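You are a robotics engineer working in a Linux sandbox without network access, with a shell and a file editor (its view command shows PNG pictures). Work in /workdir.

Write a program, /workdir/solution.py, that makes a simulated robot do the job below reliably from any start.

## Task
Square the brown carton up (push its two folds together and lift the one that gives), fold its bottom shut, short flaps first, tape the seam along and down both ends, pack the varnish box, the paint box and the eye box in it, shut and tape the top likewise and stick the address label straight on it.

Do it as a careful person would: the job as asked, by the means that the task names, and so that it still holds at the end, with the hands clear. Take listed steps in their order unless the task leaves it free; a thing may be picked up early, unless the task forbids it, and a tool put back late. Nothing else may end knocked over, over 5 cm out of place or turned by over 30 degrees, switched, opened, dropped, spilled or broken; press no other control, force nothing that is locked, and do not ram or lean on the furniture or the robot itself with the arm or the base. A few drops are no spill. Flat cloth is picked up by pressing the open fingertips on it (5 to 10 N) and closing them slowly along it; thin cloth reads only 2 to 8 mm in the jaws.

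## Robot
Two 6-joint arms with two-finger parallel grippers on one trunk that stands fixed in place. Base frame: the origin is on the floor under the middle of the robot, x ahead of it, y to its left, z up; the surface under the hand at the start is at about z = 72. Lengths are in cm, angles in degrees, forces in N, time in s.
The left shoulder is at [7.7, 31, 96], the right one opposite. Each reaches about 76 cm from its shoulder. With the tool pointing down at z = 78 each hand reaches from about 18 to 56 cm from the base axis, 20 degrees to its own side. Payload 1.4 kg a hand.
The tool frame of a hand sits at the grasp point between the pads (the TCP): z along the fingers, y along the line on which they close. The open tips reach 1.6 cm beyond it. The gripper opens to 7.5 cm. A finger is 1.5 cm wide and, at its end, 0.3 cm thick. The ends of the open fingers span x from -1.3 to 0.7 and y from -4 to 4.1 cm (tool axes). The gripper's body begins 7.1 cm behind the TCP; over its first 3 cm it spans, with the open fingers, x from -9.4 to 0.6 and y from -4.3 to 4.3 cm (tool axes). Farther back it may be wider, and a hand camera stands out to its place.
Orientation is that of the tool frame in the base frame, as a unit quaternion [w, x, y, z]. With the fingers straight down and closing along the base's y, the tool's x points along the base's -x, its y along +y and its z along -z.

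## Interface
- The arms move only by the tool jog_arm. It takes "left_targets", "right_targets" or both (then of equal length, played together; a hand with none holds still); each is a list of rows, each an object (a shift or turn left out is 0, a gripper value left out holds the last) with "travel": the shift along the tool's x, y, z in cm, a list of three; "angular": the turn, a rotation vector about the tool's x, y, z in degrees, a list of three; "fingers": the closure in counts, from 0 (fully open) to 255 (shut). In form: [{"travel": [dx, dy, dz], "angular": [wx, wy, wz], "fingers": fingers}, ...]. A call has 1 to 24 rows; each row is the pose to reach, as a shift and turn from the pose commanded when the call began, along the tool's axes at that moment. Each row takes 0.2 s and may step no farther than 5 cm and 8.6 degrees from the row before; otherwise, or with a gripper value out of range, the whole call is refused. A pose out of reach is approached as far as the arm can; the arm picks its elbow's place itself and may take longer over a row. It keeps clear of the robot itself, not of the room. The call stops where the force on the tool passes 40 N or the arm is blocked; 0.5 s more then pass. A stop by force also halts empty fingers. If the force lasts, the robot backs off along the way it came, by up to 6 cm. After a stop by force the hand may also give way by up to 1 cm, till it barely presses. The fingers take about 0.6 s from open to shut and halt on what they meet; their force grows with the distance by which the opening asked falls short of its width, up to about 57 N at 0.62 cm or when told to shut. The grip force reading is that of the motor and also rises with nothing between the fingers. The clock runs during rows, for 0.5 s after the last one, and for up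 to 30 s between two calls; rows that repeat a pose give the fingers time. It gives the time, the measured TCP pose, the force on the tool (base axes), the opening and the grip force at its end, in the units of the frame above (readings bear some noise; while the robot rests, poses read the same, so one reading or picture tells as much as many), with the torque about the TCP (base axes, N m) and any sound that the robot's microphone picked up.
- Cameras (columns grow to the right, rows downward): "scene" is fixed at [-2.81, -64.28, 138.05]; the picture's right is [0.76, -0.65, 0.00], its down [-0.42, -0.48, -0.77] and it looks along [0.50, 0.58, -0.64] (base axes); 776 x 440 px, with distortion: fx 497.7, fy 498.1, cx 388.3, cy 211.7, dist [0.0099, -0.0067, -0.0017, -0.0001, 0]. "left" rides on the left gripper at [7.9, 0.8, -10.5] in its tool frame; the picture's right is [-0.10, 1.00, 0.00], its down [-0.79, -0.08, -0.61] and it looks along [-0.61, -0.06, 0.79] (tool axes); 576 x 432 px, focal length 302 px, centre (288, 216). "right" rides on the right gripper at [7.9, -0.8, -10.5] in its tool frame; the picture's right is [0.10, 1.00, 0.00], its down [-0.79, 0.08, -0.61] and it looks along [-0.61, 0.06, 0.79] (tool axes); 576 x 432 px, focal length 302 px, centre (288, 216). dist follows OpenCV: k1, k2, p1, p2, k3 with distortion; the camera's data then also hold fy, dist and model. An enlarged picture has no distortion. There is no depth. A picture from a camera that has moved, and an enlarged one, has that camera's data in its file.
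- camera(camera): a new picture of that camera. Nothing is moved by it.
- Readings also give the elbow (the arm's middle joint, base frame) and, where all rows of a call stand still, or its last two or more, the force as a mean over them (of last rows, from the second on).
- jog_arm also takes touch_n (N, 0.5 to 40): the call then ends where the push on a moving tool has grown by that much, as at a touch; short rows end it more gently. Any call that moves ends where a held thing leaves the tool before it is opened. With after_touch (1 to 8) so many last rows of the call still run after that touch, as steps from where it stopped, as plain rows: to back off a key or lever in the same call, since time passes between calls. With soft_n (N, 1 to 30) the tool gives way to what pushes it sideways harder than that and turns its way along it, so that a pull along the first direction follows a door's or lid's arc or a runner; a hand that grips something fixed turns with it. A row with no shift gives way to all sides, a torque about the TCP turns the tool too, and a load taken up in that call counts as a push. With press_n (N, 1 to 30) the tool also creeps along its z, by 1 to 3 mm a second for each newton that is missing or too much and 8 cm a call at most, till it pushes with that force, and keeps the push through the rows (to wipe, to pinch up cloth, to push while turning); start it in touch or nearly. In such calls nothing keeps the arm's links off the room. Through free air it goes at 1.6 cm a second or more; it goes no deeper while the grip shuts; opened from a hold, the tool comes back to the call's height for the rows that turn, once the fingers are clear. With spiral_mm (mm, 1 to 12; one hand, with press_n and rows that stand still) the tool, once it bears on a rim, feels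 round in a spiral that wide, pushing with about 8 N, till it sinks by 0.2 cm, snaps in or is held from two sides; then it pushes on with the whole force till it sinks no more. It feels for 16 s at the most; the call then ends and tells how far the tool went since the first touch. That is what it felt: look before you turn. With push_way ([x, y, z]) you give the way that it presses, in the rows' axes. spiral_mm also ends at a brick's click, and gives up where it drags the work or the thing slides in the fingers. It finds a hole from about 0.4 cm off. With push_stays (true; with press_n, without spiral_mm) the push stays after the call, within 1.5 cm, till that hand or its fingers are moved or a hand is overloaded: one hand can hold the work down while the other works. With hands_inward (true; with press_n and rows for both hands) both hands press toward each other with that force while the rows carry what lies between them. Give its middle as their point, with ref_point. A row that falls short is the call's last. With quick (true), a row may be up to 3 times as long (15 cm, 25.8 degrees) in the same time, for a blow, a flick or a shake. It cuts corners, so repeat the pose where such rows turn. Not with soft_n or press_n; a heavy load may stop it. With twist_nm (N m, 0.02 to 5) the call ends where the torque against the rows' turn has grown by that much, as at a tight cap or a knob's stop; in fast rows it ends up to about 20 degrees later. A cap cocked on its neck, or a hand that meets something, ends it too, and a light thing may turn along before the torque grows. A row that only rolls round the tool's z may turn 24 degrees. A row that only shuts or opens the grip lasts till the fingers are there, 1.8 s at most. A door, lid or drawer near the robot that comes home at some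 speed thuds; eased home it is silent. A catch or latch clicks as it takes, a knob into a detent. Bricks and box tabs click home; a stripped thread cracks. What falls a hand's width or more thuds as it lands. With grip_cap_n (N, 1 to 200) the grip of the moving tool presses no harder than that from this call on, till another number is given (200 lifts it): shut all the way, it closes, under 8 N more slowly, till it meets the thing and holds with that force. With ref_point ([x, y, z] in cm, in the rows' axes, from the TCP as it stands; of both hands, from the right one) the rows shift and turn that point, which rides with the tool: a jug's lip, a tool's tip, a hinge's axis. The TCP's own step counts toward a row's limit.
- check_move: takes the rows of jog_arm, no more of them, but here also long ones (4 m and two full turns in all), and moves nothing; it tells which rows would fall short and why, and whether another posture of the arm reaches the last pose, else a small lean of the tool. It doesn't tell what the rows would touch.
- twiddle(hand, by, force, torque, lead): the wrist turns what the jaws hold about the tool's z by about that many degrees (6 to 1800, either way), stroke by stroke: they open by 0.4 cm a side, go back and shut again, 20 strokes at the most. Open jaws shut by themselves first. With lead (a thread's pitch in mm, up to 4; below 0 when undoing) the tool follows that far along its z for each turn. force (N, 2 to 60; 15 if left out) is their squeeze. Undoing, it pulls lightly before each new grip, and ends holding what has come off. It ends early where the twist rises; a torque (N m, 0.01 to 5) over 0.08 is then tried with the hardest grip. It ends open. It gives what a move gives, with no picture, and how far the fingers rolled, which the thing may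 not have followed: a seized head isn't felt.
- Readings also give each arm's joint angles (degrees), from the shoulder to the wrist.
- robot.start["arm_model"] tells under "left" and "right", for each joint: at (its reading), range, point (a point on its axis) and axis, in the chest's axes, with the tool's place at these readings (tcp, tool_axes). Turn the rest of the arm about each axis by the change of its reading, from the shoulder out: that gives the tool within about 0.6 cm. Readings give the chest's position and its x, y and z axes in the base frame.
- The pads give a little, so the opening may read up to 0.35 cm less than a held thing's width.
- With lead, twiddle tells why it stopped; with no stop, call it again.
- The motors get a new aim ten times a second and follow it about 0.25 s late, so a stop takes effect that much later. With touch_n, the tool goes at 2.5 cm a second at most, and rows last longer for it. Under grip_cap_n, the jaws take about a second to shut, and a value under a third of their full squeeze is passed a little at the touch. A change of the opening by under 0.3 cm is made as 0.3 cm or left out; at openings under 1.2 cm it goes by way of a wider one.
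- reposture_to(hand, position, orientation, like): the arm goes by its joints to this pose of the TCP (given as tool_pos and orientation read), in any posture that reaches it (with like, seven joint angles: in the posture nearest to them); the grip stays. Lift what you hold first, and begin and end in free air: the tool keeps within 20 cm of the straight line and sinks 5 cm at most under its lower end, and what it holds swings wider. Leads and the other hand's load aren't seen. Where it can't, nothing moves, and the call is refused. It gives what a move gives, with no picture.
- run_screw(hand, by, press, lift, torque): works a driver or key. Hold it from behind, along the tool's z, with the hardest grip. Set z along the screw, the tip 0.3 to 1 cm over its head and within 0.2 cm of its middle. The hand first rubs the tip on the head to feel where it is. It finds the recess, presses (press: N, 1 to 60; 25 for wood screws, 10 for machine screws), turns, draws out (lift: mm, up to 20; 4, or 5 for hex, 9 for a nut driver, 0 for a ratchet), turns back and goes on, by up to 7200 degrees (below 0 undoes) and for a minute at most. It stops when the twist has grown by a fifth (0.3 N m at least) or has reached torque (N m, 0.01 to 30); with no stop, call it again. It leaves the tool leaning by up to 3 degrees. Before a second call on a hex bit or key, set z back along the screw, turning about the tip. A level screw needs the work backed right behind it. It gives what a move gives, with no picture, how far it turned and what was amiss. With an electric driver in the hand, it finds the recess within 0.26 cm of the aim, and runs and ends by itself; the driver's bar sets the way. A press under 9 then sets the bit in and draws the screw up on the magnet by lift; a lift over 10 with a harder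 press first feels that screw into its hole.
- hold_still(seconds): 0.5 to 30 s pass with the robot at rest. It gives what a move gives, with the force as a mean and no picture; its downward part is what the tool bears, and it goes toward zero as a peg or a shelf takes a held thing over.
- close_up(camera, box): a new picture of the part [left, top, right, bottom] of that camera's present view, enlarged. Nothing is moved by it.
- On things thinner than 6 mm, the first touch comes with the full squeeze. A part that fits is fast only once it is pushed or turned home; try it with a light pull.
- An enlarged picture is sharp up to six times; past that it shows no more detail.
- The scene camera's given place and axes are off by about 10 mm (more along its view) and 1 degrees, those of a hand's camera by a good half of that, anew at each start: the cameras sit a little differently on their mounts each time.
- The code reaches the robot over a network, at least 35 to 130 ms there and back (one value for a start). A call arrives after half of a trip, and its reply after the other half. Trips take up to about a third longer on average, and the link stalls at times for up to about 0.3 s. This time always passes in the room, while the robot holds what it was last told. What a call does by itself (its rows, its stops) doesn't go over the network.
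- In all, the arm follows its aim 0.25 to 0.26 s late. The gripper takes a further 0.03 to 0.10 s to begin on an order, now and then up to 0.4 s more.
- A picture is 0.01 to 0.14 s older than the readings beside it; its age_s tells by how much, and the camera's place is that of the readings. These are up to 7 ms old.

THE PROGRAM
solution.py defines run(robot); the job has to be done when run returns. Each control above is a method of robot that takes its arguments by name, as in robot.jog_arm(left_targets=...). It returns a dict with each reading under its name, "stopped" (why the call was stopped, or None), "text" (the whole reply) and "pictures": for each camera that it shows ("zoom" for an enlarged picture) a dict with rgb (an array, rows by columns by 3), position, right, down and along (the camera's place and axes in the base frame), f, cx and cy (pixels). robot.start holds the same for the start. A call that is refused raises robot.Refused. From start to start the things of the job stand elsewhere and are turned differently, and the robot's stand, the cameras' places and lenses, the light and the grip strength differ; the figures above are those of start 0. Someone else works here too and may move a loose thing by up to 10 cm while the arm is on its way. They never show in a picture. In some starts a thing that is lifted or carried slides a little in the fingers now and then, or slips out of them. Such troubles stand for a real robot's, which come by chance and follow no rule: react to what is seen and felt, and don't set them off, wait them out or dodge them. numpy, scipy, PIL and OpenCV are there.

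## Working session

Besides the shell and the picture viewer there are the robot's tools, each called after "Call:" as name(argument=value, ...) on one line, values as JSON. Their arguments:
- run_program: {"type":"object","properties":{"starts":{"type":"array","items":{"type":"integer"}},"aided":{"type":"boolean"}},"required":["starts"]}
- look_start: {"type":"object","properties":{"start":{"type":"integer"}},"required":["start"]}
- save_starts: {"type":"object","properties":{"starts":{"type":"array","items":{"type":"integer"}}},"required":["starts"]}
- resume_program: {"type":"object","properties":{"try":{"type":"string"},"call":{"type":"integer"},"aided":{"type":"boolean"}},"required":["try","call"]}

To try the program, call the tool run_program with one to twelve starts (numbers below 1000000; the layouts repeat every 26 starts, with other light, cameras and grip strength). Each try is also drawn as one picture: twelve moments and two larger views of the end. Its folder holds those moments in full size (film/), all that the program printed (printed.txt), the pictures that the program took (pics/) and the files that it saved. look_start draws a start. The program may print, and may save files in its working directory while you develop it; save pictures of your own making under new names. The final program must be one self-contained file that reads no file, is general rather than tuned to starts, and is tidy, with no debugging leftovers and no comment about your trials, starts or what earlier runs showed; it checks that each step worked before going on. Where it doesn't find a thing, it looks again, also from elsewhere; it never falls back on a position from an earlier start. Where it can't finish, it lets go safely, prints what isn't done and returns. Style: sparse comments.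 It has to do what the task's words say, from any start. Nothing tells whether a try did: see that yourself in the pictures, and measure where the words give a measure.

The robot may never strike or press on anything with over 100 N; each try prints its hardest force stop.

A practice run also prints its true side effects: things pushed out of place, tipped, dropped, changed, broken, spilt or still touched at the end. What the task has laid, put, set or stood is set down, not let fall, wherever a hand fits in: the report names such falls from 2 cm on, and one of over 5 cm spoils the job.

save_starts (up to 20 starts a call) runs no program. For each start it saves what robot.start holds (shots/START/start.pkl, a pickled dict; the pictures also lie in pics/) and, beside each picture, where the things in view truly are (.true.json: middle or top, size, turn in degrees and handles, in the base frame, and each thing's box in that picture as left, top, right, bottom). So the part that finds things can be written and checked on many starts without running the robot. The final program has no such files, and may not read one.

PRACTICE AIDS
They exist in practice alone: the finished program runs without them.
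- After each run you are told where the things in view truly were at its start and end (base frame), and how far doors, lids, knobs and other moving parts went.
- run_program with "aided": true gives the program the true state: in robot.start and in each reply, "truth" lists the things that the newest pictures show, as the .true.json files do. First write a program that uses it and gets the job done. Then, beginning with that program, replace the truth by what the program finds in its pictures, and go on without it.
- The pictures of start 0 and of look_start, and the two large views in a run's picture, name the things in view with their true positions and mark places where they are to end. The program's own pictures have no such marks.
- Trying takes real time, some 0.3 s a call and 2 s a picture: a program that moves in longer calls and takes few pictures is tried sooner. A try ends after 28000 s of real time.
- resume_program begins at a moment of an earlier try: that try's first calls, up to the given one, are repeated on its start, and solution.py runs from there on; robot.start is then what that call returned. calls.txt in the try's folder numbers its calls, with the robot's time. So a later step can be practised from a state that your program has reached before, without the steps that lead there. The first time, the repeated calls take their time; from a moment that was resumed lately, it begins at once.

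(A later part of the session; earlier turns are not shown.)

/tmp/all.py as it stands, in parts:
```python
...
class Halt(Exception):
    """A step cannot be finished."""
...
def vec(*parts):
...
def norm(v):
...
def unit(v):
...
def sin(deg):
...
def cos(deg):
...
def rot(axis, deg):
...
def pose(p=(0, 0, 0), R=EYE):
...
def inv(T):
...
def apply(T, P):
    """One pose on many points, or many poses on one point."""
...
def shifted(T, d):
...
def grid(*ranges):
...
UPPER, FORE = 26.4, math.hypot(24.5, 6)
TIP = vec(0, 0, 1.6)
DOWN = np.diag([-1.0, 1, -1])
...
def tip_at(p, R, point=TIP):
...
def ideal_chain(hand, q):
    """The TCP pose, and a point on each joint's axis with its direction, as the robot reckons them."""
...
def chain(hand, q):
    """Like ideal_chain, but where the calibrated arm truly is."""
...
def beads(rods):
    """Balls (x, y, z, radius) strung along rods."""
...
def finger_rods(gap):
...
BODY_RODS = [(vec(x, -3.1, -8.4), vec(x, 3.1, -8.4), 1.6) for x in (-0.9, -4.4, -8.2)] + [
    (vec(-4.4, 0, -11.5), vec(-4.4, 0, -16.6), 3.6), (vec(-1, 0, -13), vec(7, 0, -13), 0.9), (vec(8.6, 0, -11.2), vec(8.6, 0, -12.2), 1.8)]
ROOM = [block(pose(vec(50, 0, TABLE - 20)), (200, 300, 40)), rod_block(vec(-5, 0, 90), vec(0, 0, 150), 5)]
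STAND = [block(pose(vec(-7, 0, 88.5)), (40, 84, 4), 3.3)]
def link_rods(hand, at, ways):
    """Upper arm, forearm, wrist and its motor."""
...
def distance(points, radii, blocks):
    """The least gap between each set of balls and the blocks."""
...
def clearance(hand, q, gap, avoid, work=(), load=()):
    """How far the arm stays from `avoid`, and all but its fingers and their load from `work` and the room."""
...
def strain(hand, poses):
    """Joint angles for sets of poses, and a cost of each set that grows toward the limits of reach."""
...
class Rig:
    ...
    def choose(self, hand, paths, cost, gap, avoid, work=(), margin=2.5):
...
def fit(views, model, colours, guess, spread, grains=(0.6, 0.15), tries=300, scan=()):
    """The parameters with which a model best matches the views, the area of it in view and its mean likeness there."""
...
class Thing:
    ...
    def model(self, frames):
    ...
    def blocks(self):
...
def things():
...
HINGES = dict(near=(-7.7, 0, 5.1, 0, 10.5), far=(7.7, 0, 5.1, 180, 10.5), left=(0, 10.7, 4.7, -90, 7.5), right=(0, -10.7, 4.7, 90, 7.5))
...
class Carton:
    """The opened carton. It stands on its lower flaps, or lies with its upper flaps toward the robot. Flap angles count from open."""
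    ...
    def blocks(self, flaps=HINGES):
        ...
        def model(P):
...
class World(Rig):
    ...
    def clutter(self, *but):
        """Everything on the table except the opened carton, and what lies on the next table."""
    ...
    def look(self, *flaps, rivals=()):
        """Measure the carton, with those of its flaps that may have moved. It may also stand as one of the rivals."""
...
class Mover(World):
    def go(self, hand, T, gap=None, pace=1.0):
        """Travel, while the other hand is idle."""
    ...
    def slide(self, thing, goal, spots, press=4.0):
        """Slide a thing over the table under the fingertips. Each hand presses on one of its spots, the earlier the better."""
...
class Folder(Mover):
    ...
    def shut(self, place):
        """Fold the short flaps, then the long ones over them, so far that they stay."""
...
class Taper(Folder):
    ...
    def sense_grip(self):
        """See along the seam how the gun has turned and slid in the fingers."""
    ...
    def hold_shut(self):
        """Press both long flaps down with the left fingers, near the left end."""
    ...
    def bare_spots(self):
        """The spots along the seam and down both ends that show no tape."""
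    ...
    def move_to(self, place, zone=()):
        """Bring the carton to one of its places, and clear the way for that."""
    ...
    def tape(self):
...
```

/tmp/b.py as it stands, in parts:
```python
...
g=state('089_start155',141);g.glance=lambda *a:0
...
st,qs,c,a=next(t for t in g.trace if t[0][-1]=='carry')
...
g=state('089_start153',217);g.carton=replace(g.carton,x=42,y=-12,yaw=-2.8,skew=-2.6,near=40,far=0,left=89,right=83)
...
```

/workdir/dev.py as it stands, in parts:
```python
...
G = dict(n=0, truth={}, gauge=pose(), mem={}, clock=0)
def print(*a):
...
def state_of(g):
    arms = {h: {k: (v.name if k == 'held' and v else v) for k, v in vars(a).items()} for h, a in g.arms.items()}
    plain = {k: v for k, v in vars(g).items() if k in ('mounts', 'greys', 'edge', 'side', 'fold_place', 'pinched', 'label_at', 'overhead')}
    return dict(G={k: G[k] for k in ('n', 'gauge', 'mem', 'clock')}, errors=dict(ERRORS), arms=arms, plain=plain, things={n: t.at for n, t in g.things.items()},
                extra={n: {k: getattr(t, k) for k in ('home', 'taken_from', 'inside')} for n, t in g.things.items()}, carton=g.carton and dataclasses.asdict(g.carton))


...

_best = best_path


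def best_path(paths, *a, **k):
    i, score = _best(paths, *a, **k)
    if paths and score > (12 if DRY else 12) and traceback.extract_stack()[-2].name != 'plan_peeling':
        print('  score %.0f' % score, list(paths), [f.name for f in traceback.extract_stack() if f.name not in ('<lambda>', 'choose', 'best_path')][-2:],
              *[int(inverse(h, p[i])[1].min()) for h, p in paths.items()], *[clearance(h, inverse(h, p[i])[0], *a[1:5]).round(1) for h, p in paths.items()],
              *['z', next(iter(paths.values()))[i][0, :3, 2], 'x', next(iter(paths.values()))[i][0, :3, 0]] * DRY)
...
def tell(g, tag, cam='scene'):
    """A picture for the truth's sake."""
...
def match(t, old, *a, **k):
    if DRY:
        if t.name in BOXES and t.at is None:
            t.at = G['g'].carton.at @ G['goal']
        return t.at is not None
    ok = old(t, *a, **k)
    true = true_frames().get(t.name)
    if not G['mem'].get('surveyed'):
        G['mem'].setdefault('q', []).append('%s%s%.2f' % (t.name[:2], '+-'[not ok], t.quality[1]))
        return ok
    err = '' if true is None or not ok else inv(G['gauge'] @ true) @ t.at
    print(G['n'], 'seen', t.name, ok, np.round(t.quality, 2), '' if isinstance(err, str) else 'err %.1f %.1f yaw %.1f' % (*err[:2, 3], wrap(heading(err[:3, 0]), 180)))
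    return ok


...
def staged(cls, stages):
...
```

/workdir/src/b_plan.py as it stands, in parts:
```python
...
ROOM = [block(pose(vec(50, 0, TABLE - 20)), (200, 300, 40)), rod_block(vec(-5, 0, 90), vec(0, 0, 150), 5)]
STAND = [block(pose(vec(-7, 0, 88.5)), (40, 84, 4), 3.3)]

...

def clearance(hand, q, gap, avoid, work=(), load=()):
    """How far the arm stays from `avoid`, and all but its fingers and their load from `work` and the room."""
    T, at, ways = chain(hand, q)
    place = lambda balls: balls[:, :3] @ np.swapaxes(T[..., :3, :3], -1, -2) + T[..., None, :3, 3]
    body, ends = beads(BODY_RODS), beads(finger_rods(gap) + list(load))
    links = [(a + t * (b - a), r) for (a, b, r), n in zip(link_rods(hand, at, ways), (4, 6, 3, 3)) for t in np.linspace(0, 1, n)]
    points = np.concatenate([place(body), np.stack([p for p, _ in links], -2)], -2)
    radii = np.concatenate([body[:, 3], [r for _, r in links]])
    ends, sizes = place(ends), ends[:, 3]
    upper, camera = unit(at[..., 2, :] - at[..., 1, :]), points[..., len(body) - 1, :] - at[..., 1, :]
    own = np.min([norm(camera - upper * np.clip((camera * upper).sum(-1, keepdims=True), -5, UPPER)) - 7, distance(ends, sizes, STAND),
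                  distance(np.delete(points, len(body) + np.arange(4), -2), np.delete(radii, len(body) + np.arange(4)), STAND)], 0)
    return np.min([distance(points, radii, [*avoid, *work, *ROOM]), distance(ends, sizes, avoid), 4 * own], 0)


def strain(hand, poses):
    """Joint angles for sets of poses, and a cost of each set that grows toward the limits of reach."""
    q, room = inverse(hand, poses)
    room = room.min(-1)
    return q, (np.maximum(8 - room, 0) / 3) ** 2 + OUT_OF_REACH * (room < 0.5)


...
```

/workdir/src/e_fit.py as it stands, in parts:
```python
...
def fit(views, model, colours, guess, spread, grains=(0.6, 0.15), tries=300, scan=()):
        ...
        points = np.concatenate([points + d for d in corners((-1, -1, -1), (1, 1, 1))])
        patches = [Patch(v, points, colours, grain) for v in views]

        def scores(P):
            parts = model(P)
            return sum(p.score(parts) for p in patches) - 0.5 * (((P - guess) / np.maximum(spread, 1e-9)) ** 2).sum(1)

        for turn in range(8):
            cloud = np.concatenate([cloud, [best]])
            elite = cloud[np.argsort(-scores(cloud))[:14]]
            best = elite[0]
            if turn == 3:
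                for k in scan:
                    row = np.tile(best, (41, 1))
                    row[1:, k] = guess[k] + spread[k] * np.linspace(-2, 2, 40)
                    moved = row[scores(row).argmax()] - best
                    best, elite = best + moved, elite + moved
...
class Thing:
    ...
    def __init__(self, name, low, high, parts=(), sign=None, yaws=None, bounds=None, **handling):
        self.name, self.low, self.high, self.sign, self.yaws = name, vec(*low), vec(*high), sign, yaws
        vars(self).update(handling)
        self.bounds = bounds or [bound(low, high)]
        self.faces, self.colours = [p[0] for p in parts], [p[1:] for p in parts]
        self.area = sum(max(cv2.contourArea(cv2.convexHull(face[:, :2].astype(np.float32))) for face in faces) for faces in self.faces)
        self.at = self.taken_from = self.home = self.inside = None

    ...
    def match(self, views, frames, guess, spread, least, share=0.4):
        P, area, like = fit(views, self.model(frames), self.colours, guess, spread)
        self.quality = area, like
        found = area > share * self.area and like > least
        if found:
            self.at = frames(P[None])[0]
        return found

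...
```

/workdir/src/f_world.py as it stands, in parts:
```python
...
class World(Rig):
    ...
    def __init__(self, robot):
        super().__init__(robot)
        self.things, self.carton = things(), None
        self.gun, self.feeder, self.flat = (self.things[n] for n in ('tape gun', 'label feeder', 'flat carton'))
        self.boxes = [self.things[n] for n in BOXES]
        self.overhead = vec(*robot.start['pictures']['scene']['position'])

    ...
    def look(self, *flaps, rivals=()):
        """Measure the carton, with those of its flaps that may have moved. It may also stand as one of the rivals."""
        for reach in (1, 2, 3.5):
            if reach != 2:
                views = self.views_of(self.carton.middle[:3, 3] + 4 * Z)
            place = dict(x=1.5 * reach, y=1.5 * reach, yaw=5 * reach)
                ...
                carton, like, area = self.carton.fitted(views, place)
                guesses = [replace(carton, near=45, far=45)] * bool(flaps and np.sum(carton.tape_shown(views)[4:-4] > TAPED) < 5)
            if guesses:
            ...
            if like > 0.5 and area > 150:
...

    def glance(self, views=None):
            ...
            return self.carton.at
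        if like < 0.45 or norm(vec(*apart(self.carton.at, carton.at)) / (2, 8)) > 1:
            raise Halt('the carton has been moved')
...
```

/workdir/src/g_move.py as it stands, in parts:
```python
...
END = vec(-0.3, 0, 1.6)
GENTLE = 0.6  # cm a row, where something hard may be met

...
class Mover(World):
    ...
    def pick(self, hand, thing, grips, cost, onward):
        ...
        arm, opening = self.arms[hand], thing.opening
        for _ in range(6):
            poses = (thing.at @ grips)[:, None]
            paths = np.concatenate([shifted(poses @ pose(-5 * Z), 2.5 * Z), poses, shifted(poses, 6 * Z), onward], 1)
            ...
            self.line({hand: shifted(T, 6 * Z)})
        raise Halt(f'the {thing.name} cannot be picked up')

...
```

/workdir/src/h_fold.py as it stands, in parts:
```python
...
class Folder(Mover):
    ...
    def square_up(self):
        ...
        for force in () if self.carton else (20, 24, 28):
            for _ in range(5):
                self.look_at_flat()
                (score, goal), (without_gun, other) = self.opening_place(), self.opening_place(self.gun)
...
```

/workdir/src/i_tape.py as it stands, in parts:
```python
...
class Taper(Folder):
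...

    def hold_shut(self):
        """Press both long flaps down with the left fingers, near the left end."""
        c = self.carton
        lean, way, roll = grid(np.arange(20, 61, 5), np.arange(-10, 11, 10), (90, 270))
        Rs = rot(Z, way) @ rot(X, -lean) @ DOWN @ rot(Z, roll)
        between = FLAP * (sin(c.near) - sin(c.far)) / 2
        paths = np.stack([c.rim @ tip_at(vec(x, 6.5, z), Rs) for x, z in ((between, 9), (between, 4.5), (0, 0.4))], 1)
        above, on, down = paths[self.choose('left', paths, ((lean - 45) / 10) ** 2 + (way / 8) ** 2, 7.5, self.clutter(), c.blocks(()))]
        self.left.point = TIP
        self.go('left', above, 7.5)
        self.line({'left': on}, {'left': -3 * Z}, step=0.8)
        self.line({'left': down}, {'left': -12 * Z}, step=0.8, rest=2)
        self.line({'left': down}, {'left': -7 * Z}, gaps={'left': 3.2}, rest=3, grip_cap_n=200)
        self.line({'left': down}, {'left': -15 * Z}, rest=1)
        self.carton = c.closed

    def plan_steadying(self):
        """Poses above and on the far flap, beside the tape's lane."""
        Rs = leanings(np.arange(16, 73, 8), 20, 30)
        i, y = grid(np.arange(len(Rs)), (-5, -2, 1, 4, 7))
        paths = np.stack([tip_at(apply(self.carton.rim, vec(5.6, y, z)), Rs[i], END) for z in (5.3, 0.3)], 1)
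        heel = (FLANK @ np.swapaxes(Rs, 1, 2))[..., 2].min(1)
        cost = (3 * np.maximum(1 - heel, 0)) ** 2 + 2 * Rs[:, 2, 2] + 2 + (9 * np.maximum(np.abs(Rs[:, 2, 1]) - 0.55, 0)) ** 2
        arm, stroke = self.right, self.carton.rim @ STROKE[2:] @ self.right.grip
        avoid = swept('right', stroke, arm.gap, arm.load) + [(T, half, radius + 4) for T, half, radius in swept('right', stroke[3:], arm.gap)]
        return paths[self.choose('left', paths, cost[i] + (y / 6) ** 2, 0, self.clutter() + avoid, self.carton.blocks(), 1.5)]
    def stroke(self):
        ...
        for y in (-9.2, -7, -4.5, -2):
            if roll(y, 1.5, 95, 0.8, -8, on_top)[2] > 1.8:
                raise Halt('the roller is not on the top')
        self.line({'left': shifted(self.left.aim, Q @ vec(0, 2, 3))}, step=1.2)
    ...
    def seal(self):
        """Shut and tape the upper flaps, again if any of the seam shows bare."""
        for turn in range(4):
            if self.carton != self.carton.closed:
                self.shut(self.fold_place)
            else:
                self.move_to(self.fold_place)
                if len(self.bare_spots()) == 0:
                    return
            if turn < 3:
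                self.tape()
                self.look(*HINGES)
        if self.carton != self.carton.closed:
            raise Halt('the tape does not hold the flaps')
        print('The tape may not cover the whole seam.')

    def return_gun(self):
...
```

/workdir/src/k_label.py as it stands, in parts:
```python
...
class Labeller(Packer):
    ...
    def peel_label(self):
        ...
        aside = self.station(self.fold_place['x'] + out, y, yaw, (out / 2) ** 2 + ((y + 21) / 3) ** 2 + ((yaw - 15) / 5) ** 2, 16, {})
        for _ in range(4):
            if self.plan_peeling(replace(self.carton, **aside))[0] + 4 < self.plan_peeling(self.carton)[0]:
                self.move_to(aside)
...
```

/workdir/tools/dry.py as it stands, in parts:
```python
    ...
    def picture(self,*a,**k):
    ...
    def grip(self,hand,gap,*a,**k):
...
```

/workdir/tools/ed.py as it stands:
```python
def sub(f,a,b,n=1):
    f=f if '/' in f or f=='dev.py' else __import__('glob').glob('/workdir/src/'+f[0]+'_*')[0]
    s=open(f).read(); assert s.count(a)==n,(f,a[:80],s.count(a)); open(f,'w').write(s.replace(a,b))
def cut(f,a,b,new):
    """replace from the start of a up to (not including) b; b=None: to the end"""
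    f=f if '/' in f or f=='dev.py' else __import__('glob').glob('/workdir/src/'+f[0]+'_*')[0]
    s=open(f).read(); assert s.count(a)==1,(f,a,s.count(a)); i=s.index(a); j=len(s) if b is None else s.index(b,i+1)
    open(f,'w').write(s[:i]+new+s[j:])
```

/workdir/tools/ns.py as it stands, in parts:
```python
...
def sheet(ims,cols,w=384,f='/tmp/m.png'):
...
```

```bash
cd /workdir && cp -r src /tmp/src_089 && cat > /tmp/e1.py <<'EOF'
from ed import *
# fit keeps its guess
sub('e', "cloud = np.concatenate([cloud, [best]])", "cloud = np.concatenate([cloud, [best, guess]])")
sub('e', """        self.quality = area, like
        found = area > share * self.area and like > least
        if found:
            self.at = frames(P[None])[0]
""", """        found = area > share * self.area and like > least
        if found:
            self.at, self.quality = frames(P[None])[0], (area, like)
""")
sub('e', "self.at = self.taken_from = self.home = self.inside = None", "self.at = self.quality = self.taken_from = self.home = self.inside = None")
sub('f', "like < 0.45 or norm", "like < 0.25 or norm")
sub('f', "self.things, self.carton = things(), None", "self.things, self.carton, self.sealed = things(), None, False")
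sub('f', "bool(flaps and np.sum(", "bool(flaps and not self.sealed and np.sum(")
sub('g', "GENTLE = 0.6", "GENTLE = 0.4")
sub('g', "        for _ in range(6):\n            poses = (thing.at @ grips)", "        for _ in range(5):\n            poses = (thing.at @ grips)")
sub('g', "        raise Halt(f'the {thing.name} cannot be picked up')", "        thing.at, thing.taken_from = None, thing.at\n        raise Halt(f'the {thing.name} cannot be picked up')")
sub('i', """        for turn in range(4):
            if self.carton != self.carton.closed:
                self.shut(self.fold_place)
            else:
                self.move_to(self.fold_place)
                if len(self.bare_spots()) == 0:
                    return
            if turn < 3:
                self.tape()
                self.look(*HINGES)
        if self.carton != self.carton.closed:
            raise Halt('the tape does not hold the flaps')
        print('The tape may not cover the whole seam.')
""", """        self.sealed = False
        for turn in range(4):
            if self.carton != self.carton.closed:
                self.shut(self.fold_place)
            else:
                self.move_to(self.fold_place)
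                if len(self.bare_spots()) == 0:
                    break
            if turn < 3:
                self.tape()
                self.look(*HINGES)
        else:
            if self.carton != self.carton.closed:
                raise Halt('the tape does not hold the flaps')
            print('The tape may not cover the whole seam.')
        self.sealed = True
""")
cut('i', "    def hold_shut(self):", "    def plan_steadying", '''    def hold_shut(self):
        """Press both long flaps down with the left fingers, which close as they go so that neither has to slide."""
        arm, rim = self.left, self.carton.rim
        lean, way, roll = grid(np.arange(20, 61, 5), np.arange(-10, 11, 10), (90, 270))
        Rs = rot(Z, way) @ rot(X, -lean) @ DOWN @ rot(Z, roll)
        paths = np.stack([rim @ tip_at(vec(0, 6.5, z), Rs) for z in (9, 4.5, 0.4)], 1)
        i = self.choose('left', paths, ((lean - 45) / 10) ** 2 + (way / 8) ** 2, 7.5, self.clutter(), self.carton.blocks(()))
        arm.point = TIP
        self.go('left', paths[i, 0], 7.5)
        c = self.carton.fitted([self.picture(k) for k in ('left', 'scene')], dict(x=0.5, y=0.5, yaw=2, near=5, far=5))[0]
        between, touch = 4.5 * (sin(c.near) - sin(c.far)), 0.2 + 8.35 * cos(c.near) * cos(c.far) / sin(c.near + c.far)
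        at = lambda z: {'left': c.rim @ tip_at(vec(between * z / touch, 6.5, z), Rs[i])}
        height = lambda: apply(inv(rim), arm.tip)[2]
        self.line(at(touch), step=0.8, rest=1)
        for z in np.linspace(touch, 0.4, 8)[1:]:
            self.line(at(z), {'left': (9 * z / touch - 12) * Z}, gaps={'left': np.clip(7.5 - 1.6 * (touch - height()), 4.6, 7.5)}, grip_cap_n=200)
        self.line(at(0.4), {'left': -7 * Z}, gaps={'left': 3.2}, rest=3)
        self.line(at(0.4), {'left': -15 * Z}, rest=1)
        if height() < -0.6:
            self.line(at(0.4), gaps={'left': 7.5}, rest=3)
            self.line({'left': arm.aim @ pose(-7 * Z)}, step=1.2)
            raise Halt('a long flap has stayed up')
        self.carton = self.carton.closed

''')
sub('i', """            if roll(y, 1.5, 95, 0.8, -8, on_top)[2] > 1.8:
                raise Halt('the roller is not on the top')""", """            if max(roll(y, 1.5, 95, 0.8, -8, on_top)[1:]) > 1.9:
                raise Halt('the roller does not run along the top')""")
sub('l', "        for _ in range(4):\n            try:", "        for _ in range(6):\n            try:")
cut('b', "def clearance(hand, q, gap, avoid", "def strain(", '''def clearance(hand, q, gap, avoid, work=(), load=()):
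    """How far the arm stays from `avoid`, and all but its fingers and their load from `work` and the room."""
    ends, body = beads(finger_rods(gap) + list(load)), beads(BODY_RODS)
    tool, n = np.concatenate([ends, body]), len(ends)

    def balls(T, at, ways):
        links = [(a + t * (b - a), r) for (a, b, r), count in zip(link_rods(hand, at, ways), (4, 6, 3, 3)) for t in np.linspace(0, 1, count)][::-1]
        points = tool[:, :3] @ np.swapaxes(T[..., :3, :3], -1, -2) + T[..., None, :3, 3]
        return np.concatenate([points, np.stack([p for p, _ in links], -2)], -2), np.r_[tool[:, 3], [r for _, r in links]]

    # The robot guards its own body by its uncalibrated model.
    T, at, ways = ideal_chain(hand, q)
    points, radii = balls(T, at, ways)
    upper, camera = unit(at[..., 2, :] - at[..., 1, :]), points[..., len(tool) - 1, :] - at[..., 1, :]
    own = np.minimum(norm(camera - upper * np.clip((camera * upper).sum(-1, keepdims=True), -5, UPPER)) - 7, distance(points[..., :-4, :], radii[:-4], STAND))
    points, radii = balls(*chain(hand, q))
    return np.min([distance(points[..., n:, :], radii[n:], [*avoid, *work, *ROOM]), distance(points[..., :n, :], radii[:n], avoid), 4 * own], 0)


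''')
sub('b', "(40, 84, 4), 3.3)]", "(40, 84, 4), 4)]")
sub('dev.py', "    ok = old(t, *a, **k)\n    true", "    ok = old(t, *a, **k)\n    t_quality = G['fit'][1:]\n    true")
sub('dev.py', "'+-'[not ok], t.quality[1]))", "'+-'[not ok], t_quality[1]))")
sub('dev.py', "np.round(t.quality, 2)", "np.round(t_quality, 2)")
sub('dev.py', "_best = best_path\n", "_best = best_path\n_fit = fit\n\n\ndef fit(*a, **k):\n    G['fit'] = _fit(*a, **k)\n    return G['fit']\n")
sub('dev.py', "'label_at', 'overhead')", "'label_at', 'overhead', 'sealed')")
EOF
PYTHONPATH=tools python3 /tmp/e1.py && cat > exp/h1.py <<'EOF'
def probe(g):
    g.sense_grip()
    rim = g.carton.rim
    old = Rig.line
    def line(s, goals, *a, **k):
        r = old(s, goals, *a, **k)
        if 'left' in goals and G.get('log'):
            L = inv(rim) @ g.left.at
            G['log'].append('%.1f/%.1f/g%.1f' % (*apply(L, TIP)[[0, 2]], g.left.gap))
        return r
    Rig.line = line
    fitted = Carton.fitted
    def off(c, *a, **k):
        c, like, area = fitted(c, *a, **k)
        dx = G.get('dx', 0) * (a[1].get('x') == 0.5)
        return replace(c, x=c.x + dx * cos(c.yaw), y=c.y + dx * sin(c.yaw)), like, area
    Carton.fitted = off
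    for dx in (0, 0.8, -0.8, 1.4, -1.4, 0):
        G['dx'], G['log'] = dx, ['dx %.1f' % dx]
        c = g.carton
        rim = c.rim
        try:
            g.hold_shut()
            print(*G['log'])
            g.picture('right'); g.picture('left'); tell(g, 'held')
            g.line({'left': g.left.aim}, {'left': -3 * Z})
            g.line({'left': shifted(g.left.aim, 9 * Z)}, step=1.2)
        except Halt as e:
            print(*G['log'], e)
        g.grip('left', 7.5)
        views = [g.picture(k) for k in ('left', 'scene')]
        g.carton = c.fitted(views, dict(x=1.5, y=1.5, yaw=4, near=15, far=15))[0]
run = staged(Job, [('probe', probe)])
EOF
grep -n "quality" tools/*.py | head; python3 tools/b.py exp/h1.py 089_start135 358 probe; (python3 tools/dry.py all > /tmp/dry_all.txt 2>&1 &) 
```

```text
089_start135 call 358
```

Call:
resume_program(try="089_start135", call=358, aided=true)

```text
start 135: the program ran to its end; ended at 816 s after 128 calls; force stops 0; side effects: order gun is still touched; picture: runs/091_start135/film.png
truly, at the start (base frame, cm): varnish box middle [30.2, 0.6, 74.1], turned 90.0 degrees; brown carton inside top [39.6, -29.8, 79.8], turned -92.0 degrees; paint box middle [43.2, -6.7, 73.6], turned -99.0 degrees; eye box middle [48.9, 13.3, 73.4], turned 163.0 degrees; address label middle [55.3, 2.0, 79.5], turned -90.0 degrees; folded yellow t-shirt middle [46.5, 49.5, 75.0], turned -89.0 degrees; folded blue t-shirt middle [45.7, 49.9, 73.0], turned -91.0 degrees; gift tray middle [25.3, 50.0, 73.7], turned -90.0 degrees; brown carton left bottom flap middle [35.7, -26.7, 72.8], turned to 0.0 degrees (shut 90.0, open 0.0); brown carton front bottom flap middle [35.2, -29.7, 72.2], turned to 0.0 degrees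 (shut 90.0, open 0.0); brown carton left wall middle [44.2, -26.9, 72.8], turned to 2.0 degrees (shut 90.0, open 0.0); brown carton back bottom flap middle [34.7, -44.7, 73.1], turned to 0.0 degrees (shut 90.0, open 0.0); brown carton back wall middle [43.6, -44.9, 73.1], turned to 178.0 degrees (shut 90.0, open 0.0); brown carton left top flap middle [52.6, -27.2, 72.8], turned to 0.0 degrees (shut 90.0, open 0.0); brown carton right bottom flap middle [35.0, -47.7, 72.4], turned to -0.0 degrees (shut 90.0, open 0.0); brown carton front top flap middle [52.9, -30.2, 72.2], turned to 0.0 degrees (shut 90.0, open 0.0)
truly, at the end (base frame, cm): brown carton middle [33.3, -28.1, 84.6], turned -22.0 degrees; brown carton inside top [36.2, -21.0, 89.1], turned -22.0 degrees; paint box middle [37.7, 20.1, 73.6], turned -31.0 degrees; address label middle [55.3, 2.0, 79.5], turned -90.0 degrees; red tape gun middle [55.1, -35.5, 98.5], turned 167.0 degrees; brown carton back bottom flap middle [38.4, -15.5, 93.1], turned to 27.9 degrees (shut 90.0, open 0.0); brown carton left bottom flap middle [29.8, -18.4, 89.7], turned to 85.1 degrees (shut 90.0, open 0.0); brown carton front bottom flap middle [34.0, -26.2, 93.0], turned to 31.6 degrees (shut 90.0, open 0.0); brown carton left wall middle [26.3, -17.0, 84.6], turned to 89.7 degrees (shut 90.0, open 0.0); brown carton back wall middle [39.1, -13.9, 84.6], turned to 90.3 degrees (shut 90.0, open 0.0); brown carton right bottom flap middle [42.6, -23.6, 89.7], turned to 84.4 degrees (shut 90.0, open 0.0); brown carton right wall middle [46.1, -25.0, 84.6], turned to 89.7 degrees (shut 90.0, open 0.0); brown carton left top flap middle [26.3, -17.0, 76.2], turned to -0.0 degrees (shut 90.0, open 0.0); brown carton front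 top flap middle [33.3, -28.0, 75.8], turned to 1.4 degrees (shut 90.0, open 0.0); brown carton right top flap middle [46.1, -25.0, 76.2], turned to 0.0 degrees (shut 90.0, open 0.0); leaflet middle [74.2, -32.0, 85.3], turned -90.0 degrees
truly, parts that move: brown carton left bottom flap turns from 90 (shut) to 0 (open) degrees: 0 at the start, 0 to 119.3 on the way, 85.1 at the end; brown carton front bottom flap turns from 90 (shut) to 0 (open) degrees: 0 at the start, 0 to 48.7 on the way, 31.6 at the end; brown carton left wall turns from 90 (shut) to 0 (open) degrees: 2 at the start, 2 to 90.3 on the way, 89.7 at the end; brown carton back bottom flap turns from 90 (shut) to 0 (open) degrees: 0 at the start, 0 to 55.7 on the way, 27.9 at the end; brown carton back wall turns from 90 (shut) to 0 (open) degrees: 178 at the start, 89.7 to 178 on the way, 90.3 at the end; brown carton left top flap turns from 90 (shut) to 0 (open) degrees: 0 at the start, -0.1 to 0 on the way, -0 at the end; brown carton right bottom flap turns from 90 (shut) to 0 (open) degrees: -0 at the start, -0 to 87.3 on the way, 84.4 at the end; brown carton front top flap turns from 90 (shut) to 0 (open) degrees: 0 at the start, -2.7 to 3.2 on the way, 1.4 at the end
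```

```bash
cd /workdir && cut -c1-260 runs/091_start135/out.txt; ls runs/091_start135/pics | head -50
```

```text
== probe call 358 t 695.5
361 seen tape gun True [189.18   0.57] err 1.4 -2.5 yaw 3.4
361 SEEN (45.0 -18.9) yaw 42.5 skew -0.8 n34 f40 l84 r86 like 0.97/480 | TRUE (44.9 -19.0 z84.6) yaw 42.6 skew -0.3 up -1.00 Bb=39 Bf=31 Bl=86 Br=86
364 SEEN (45.0 -18.9) yaw 42.8 skew -0.8 n31 f40 l84 r86 like 0.94/671 | TRUE (44.9 -19.0 z84.6) yaw 42.6 skew -0.3 up -1.00 Bb=39 Bf=31 Bl=86 Br=86
STOP 373 stopped in row 5 (left hand): the held thing left the tool; the commanded pose is now the measured one ['probe', 'hold_shut', 'line', 'line']
dx 0.0 -0.4/6.3/g7.5 -0.1/3.1/g7.5 0.1/1.9/g4.6 0.4/1.3/g4.6 0.7/0.7/g4.6 0.9/0.1/g4.6 0.9/0.0/g4.6 0.9/-0.1/g4.6 1.3/0.7/g3.2 0.8/-0.2/g3.2
    377 held (42.5 -21.9 z84.6) yaw 48.5 skew -0.4 up -1.00 Bb=27 Bf=33 Bl=90 Br=84
382 SEEN (40.9 -21.4) yaw 46.4 skew -0.8 n30 f28 l84 r86 like 0.93/725 | TRUE (40.9 -21.5 z84.6) yaw 45.9 skew -0.3 up -1.00 Bb=28 Bf=33 Bl=85 Br=84
387 SEEN (41.0 -21.3) yaw 45.8 skew -0.8 n30 f29 l84 r86 like 0.93/662 | TRUE (40.9 -21.5 z84.6) yaw 45.9 skew -0.3 up -1.00 Bb=28 Bf=33 Bl=85 Br=84
STOP 396 stopped in row 3 (left hand): the held thing left the tool; the commanded pose is now the measured one ['probe', 'hold_shut', 'line', 'line']
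dx 0.8 0.0/9.1/g7.5 1.2/8.4/g7.5 1.3/5.6/g7.5 1.4/3.8/g4.6 1.5/2.4/g4.6 1.9/1.4/g4.6 2.0/1.1/g4.6 2.0/1.0/g4.7 2.0/0.9/g4.7 2.2/0.7/g3.2 1.9/-0.2/g3.2
    400 held (39.9 -24.8 z84.7) yaw 49.6 skew -0.3 up -1.00 Bb=28 Bf=33 Bl=90 Br=84
405 SEEN (38.3 -24.2) yaw 49.2 skew -0.8 n31 f27 l84 r86 like 0.93/751 | TRUE (38.4 -24.1 z84.6) yaw 49.2 skew -0.3 up -1.00 Bb=28 Bf=33 Bl=85 Br=84
408 SEEN (38.4 -24.0) yaw 49.3 skew -0.8 n31 f28 l84 r86 like 0.94/708 | TRUE (38.4 -24.1 z84.6) yaw 49.2 skew -0.3 up -1.00 Bb=28 Bf=33 Bl=85 Br=84
STOP 417 stopped in row 4 (left hand): the held thing left the tool; the commanded pose is now the measured one ['probe', 'hold_shut', 'line', 'line']
dx -0.8 -0.7/6.8/g7.5 -0.7/4.8/g6.2 -0.9/3.5/g4.6 -0.7/2.1/g4.6 -1.4/0.8/g4.4 -1.3/-0.8/g4.6 -1.3/-1.6/g4.6 -1.4/-1.7/g4.7 -2.2/-0.1/g3.1 -1.6/-0.9/g3.1 -0.1/0.2/g7.5 -0.4/4.8/g7.5 a long flap has stayed up
423 SEEN (40.6 -20.6) yaw 46.7 skew -0.8 n38 f30 l84 r86 like 0.97/844 | TRUE (40.7 -20.6 z84.6) yaw 47.1 skew -0.3 up -1.00 Bb=32 Bf=37 Bl=86 Br=85
426 SEEN (40.7 -20.6) yaw 47.6 skew -0.8 n37 f32 l84 r86 like 0.93/640 | TRUE (40.7 -20.6 z84.6) yaw 47.1 skew -0.3 up -1.00 Bb=32 Bf=37 Bl=86 Br=85
dx 1.4 1.8/5.8/g7.5 2.2/3.1/g6.8 2.6/1.9/g4.6 2.8/1.0/g4.6 2.9/0.4/g4.6 2.9/0.0/g4.7 2.9/-0.1/g4.6 2.9/-0.1/g4.6 2.9/0.0/g3.3 2.8/-0.3/g3.3
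    439 held (39.4 -22.7 z84.6) yaw 48.7 skew -0.5 up -1.00 Bb=29 Bf=37 Bl=94 Br=85 Tf=3
444 SEEN (38.8 -23.0) yaw 49.5 skew -0.8 n35 f29 l84 r86 like 0.93/704 | TRUE (39.0 -22.9 z84.6) yaw 49.4 skew -0.4 up -1.00 Bb=30 Bf=36 Bl=86 Br=85
447 SEEN (39.1 -22.8) yaw 49.8 skew -0.8 n35 f30 l84 r86 like 0.94/667 | TRUE (39.0 -22.9 z84.6) yaw 49.4 skew -0.4 up -1.00 Bb=30 Bf=36 Bl=86 Br=85
STOP 456 stopped in row 4 (left hand): the held thing left the tool; the commanded pose is now the measured one ['probe', 'hold_shut', 'line', 'line']
dx -1.4 -0.8/6.2/g7.5 -0.9/3.9/g6.6 -1.1/1.9/g4.6 -1.2/1.6/g4.6 -1.5/1.3/g4.6 -1.9/0.5/g4.6 -1.9/0.1/g4.6 -1.9/0.0/g4.6 -2.5/0.7/g3.2 -2.4/-0.1/g3.2
    460 held (41.0 -20.7 z84.6) yaw 44.7 skew -0.5 up -1.00 Bb=32 Bf=26 Bl=88 Br=85
465 SEEN (38.6 -16.1) yaw 66.2 skew -0.8 n28 f31 l84 r86 like 0.90/415 | TRUE (38.5 -16.2 z84.6) yaw 66.3 skew 0.1 up -1.00 Bb=32 Bf=29 Bl=85 Br=84
468 SEEN (38.6 -16.2) yaw 67.3 skew -0.8 n29 f32 l84 r86 like 0.90/529 | TRUE (38.5 -16.2 z84.6) yaw 66.3 skew 0.1 up -1.00 Bb=32 Bf=29 Bl=85 Br=84
STOP 477 stopped in row 3 (left hand): the held thing left the tool; the commanded pose is now the measured one ['probe', 'hold_shut', 'line', 'line']
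dx 0.0 -0.2/6.8/g7.5 0.5/4.2/g6.7 0.9/2.8/g4.6 1.2/1.7/g4.6 1.4/1.1/g4.6 1.7/0.4/g4.7 1.6/-0.1/g4.6 1.6/-0.2/g4.7 2.1/0.4/g3.3 1.5/-0.2/g3.3
    481 held (37.6 -19.6 z84.6) yaw 70.0 skew -0.2 up -1.00 Bb=30 Bf=32 Bl=94 Br=85
486 SEEN (36.1 -20.8) yaw 68.9 skew -0.8 n31 f30 l84 r86 like 0.96/655 | TRUE (36.2 -20.9 z84.6) yaw 68.6 skew -0.3 up -1.00 Bb=28 Bf=32 Bl=85 Br=84
== end call 486 t 816.0
405_scene.json
405_scene.png
407_left.json
407_left.png
408_scene.json
408_scene.png
410_left.json
410_left.png
411_scene.json
411_scene.png
422_right.json
422_right.png
423_left.json
423_left.png
424_scene.json
424_scene.png
428_left.json
428_left.png
429_scene.json
429_scene.png
433_left.json
433_left.png
434_scene.json
434_scene.png
445_right.json
445_right.png
446_left.json
446_left.png
447_scene.json
447_scene.png
451_left.json
451_left.png
452_scene.json
452_scene.png
454_left.json
454_left.png
455_scene.json
455_scene.png
469_left.json
469_left.png
470_scene.json
470_scene.png
472_left.json
472_left.png
473_scene.json
473_scene.png
484_right.json
484_right.png
485_left.json
485_left.png
```

```bash
cd /workdir && cat tools/ns.py | head -60; ls runs/091_start135/pics/*.png | awk -F/ '{print $4}' | tr '\n' ' '; grep -n "" runs/091_start135/calls.txt | sed -n 355,385p | cut -c1-200
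```

```text
"""from ns import *: the final code's names, for offline use."""
import glob,json,pickle,sys,os,time,types
exec(compile(''.join(open(f).read() for f in sorted(glob.glob('/workdir/src/*.py'))),'/tmp/all.py','exec'))
open('/tmp/all.py','w').write(''.join(open(f).read() for f in sorted(glob.glob('/workdir/src/*.py'))))
np.set_printoptions(precision=2,suppress=True,linewidth=170)
ERRORS.update({h:(pose(),np.zeros(6)) for h in HANDS})
def log(t):
    f=open(glob.glob(f'/workdir/runs/{t}*')[0]+'/log.pkl','rb');L=[]
    while True:
        try: L.append(pickle.load(f))
        except EOFError: return L
def views_of(run, ns=None):
    """Pictures of a try as placed Views, with .truth, .n, .entry"""
    d=glob.glob(f'/workdir/runs/{run}*')[0];V=[]
    fs=sorted((f for f in glob.glob(d+'/pics/*.png') if '/000_' not in f),key=lambda f:int(f.split('/')[-1].split('_')[0]))
    L=[e for e in log(run) if e['pics']]
    for f,e in zip(fs[len(fs)-len(L):],L):
        if ns and e['n'] not in ns: continue
        cam,p=next(iter(e['pics'].items()))
        v=View(e['cam'],{**p,'rgb':cv2.imread(f)[:,:,::-1]},{h:types.SimpleNamespace(**e['arms'][h]) for h in HANDS})
        v.truth,v.n,v.entry,v.file=e['r'].get('truth'),e['n'],e,f
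        if 'greys' in e['plain']:
            ERRORS.update(e['errors']);v.place(e['plain']['mounts']);v.grey=e['plain']['greys'][v.camera]
        V.append(v)
    return V
def save(f,im): cv2.imwrite(f,np.ascontiguousarray(im[:,:,::-1]))
def sheet(ims,cols,w=384,f='/tmp/m.png'):
    ims=[cv2.resize(i,(w,w*i.shape[0]//i.shape[1]),interpolation=cv2.INTER_AREA) for i in ims];H=max(i.shape[0] for i in ims)
    ims=[np.pad(i,((0,H-i.shape[0]),(0,0),(0,0))) for i in ims];ims+=[ims[0]*0]*(-len(ims)%cols)
    save(f,np.concatenate([np.concatenate(ims[i:i+cols],1) for i in range(0,len(ims),cols)]))
def cal(s):
    V,mounts,E,P=pickle.load(open(f'/workdir/cache/cal{s}.pkl','rb'));ERRORS.update(E)
    return V,mounts,P,{t['name']:t for v in V for t in v.truth or []}
def outline(v,parts,im=None,col=(0,255,0),k=1):
    im=cv2.resize(v.rgb,None,fx=k,fy=k,interpolation=cv2.INTER_CUBIC) if im is None else im
    for faces,_ in parts:
        px,d=v.project(faces[0])
        if (d>1).all(): cv2.polylines(im,list((((px+.5)*k-.5)*16).round().astype(np.int32)),True,col,1,cv2.LINE_AA,4)
    return im
def crop(v,im,P,k=1,m=15):
    px=v.project(P.reshape(-1,3))[0];c=(px.min(0)+px.max(0))/2;r=max(np.ptp(px,axis=0))/2+m
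    return cv2.warpAffine(im,np.array([[1,0,-(c[0]-r)*k],[0,1,-(c[1]-r)*k]]).round(),(int(2*r*k),)*2)
def truth_frames(T):
    o={}
    c=T['brown carton inside'];o['flat carton']=flat(*c['top'][:2],c['yaw']+90)@pose(vec(4.5,0,0))
    for n,k,d in(('leaflet','leaflet',90),('label feeder','address label',90),('tape gun','red tape gun',0),*[(b,b,0) for b in('varnish box','paint box','eye box')]):
        if k in T: o[n]=flat(*T[k]['centre'][:2],T[k]['yaw']+d)@pose(vec(2.6*(n=='label feeder'),0,0))
    return o
def survey_views(run):
    """The survey's views, placed with the try's final calibration, and the first logged state after it."""
    e=next(e for e in log(run) if 'edge' in e['plain'] and e['stage']);ERRORS.update(e['errors'])
    V=[v for v in views_of(run,range(e['n']+1))][:23];ERRORS.update(e['errors'])
    for v in V: v.place(e['plain']['mounts']);v.grey=e['plain']['greys'][v.camera]
    return V,e
def true_gun(v,G0):
    from scipy.optimize import least_squares
    t=next((t for t in v.truth if t['name']=='red tape gun'),None);gauge=v.entry['G']['gauge']
    if t is None: return None
    G0=inv(gauge)@G0;d=np.array(t['handles'][0])-t['centre']
    def miss(w):
405_scene.png 407_left.png 408_scene.png 410_left.png 411_scene.png 422_right.png 423_left.png 424_scene.png 428_left.png 429_scene.png 433_left.png 434_scene.png 445_right.png 446_left.png 447_scene.png 451_left.png 452_scene.png 454_left.png 455_scene.png 469_left.png 470_scene.png 472_left.png 473_scene.png 484_right.png 485_left.png 486_scene.png 490_left.png 491_scene.png 493_left.png 494_scene.png 505_right.png 506_left.png 507_scene.png 511_left.png 512_scene.png 514_left.png 515_scene.png 526_right.png 527_left.png 528_scene.png 532_left.png 533_scene.png 355:355 694.8 s jog_arm
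356:356 695.5 s jog_arm
357:357 695.6 s camera
358:358 695.7 s camera
359:359 696.7 s jog_arm
360:360 696.8 s camera
361:361 696.8 s camera
362:362 699.5 s jog_arm
363:363 699.6 s camera
364:364 699.7 s camera
365:365 701.7 s jog_arm
366:366 702.8 s jog_arm
367:367 704.1 s jog_arm
368:368 704.9 s jog_arm
369:369 706.2 s jog_arm
370:370 707.1 s jog_arm
371:371 708.0 s jog_arm
372:372 708.8 s jog_arm
373:373 710.5 s jog_arm
374:374 712.1 s jog_arm
375:375 712.2 s camera
376:376 712.3 s camera
377:377 712.4 s camera
378:378 713.5 s jog_arm
379:379 715.8 s jog_arm
380:380 717.5 s jog_arm
381:381 717.6 s camera
382:382 717.7 s camera
383:383 719.4 s jog_arm
384:384 720.5 s hold_still
385:385 721.2 s jog_arm
```

```bash
cd /workdir && PYTHONPATH=tools python3 -c "
from ns import *
d='runs/091_start135/pics/'
sheet([cv2.imread(d+f+'.png')[:,:,::-1] for f in '410_left 422_right 423_left 433_left 445_right 446_left'.split()],3,480)"
```

```text
Traceback (most recent call last):
  File "<string>", line 2, in <module>
    from ns import *
  File "/workdir/tools/ns.py", line 3, in <module>
    exec(compile(''.join(open(f).read() for f in sorted(glob.glob('/workdir/src/*.py'))),'/tmp/all.py','exec'))
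    ~~~~^^^^^^^^^^^^^^^^^^^^^^^^^^^^^^^^^^^^^^^^^^^^^^^^^^^^^^^^^^^^^^^^^^^^^^^^^^^^^^^^^^^^^^^^^^^^^^^^^^^^^^^
  File "/tmp/all.py", line 4, in <module>
    import cv2
ModuleNotFoundError: No module named 'cv2'
```

View /tmp/m.png

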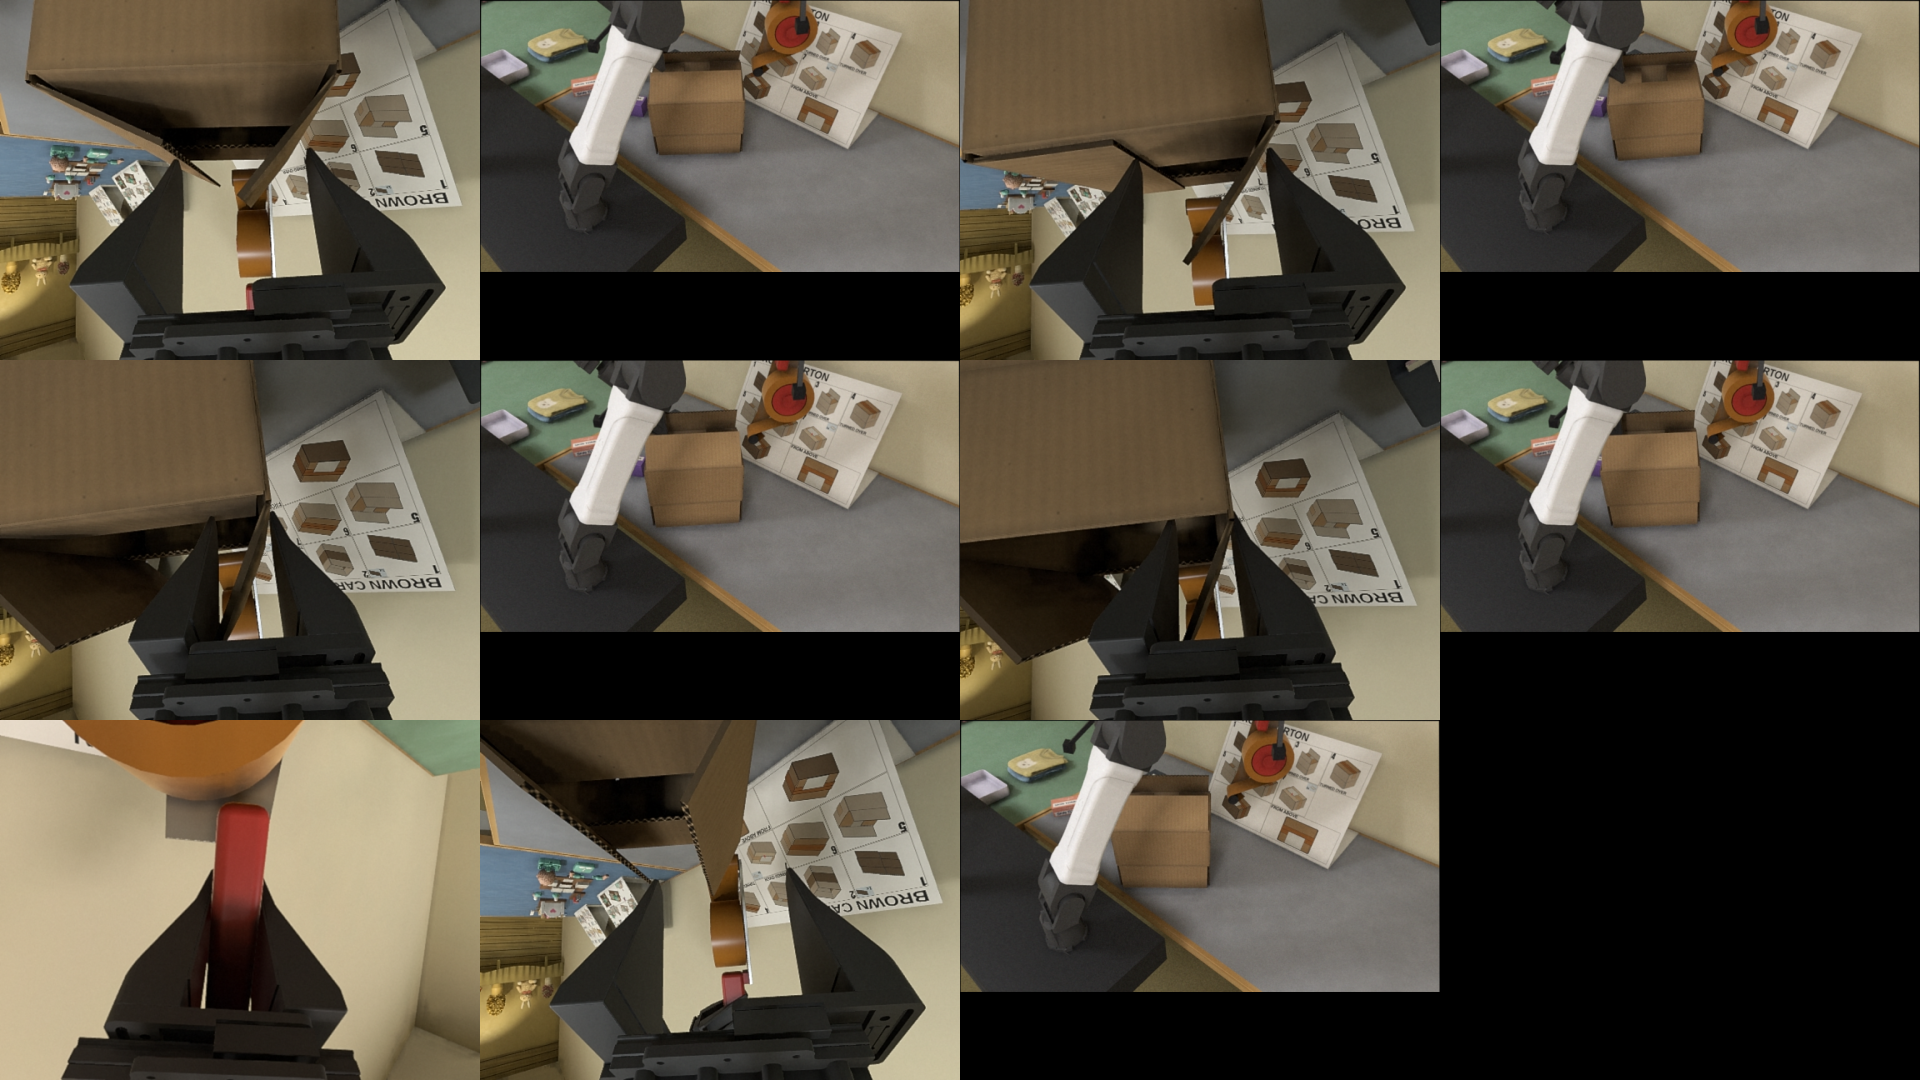

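```bash
cd /workdir && echo $PYTHONPATH; PYTHONPATH=tools:$PYTHONPATH python3 -c "
from ns import *
d='runs/091_start135/pics/'
sheet([cv2.imread(d+f+'.png')[:,:,::-1] for f in '410_left 423_left 424_scene 433_left 446_left 447_scene'.split()],3,420)"; cat /tmp/dry_all.txt | grep -c ""
```

```text
26
```

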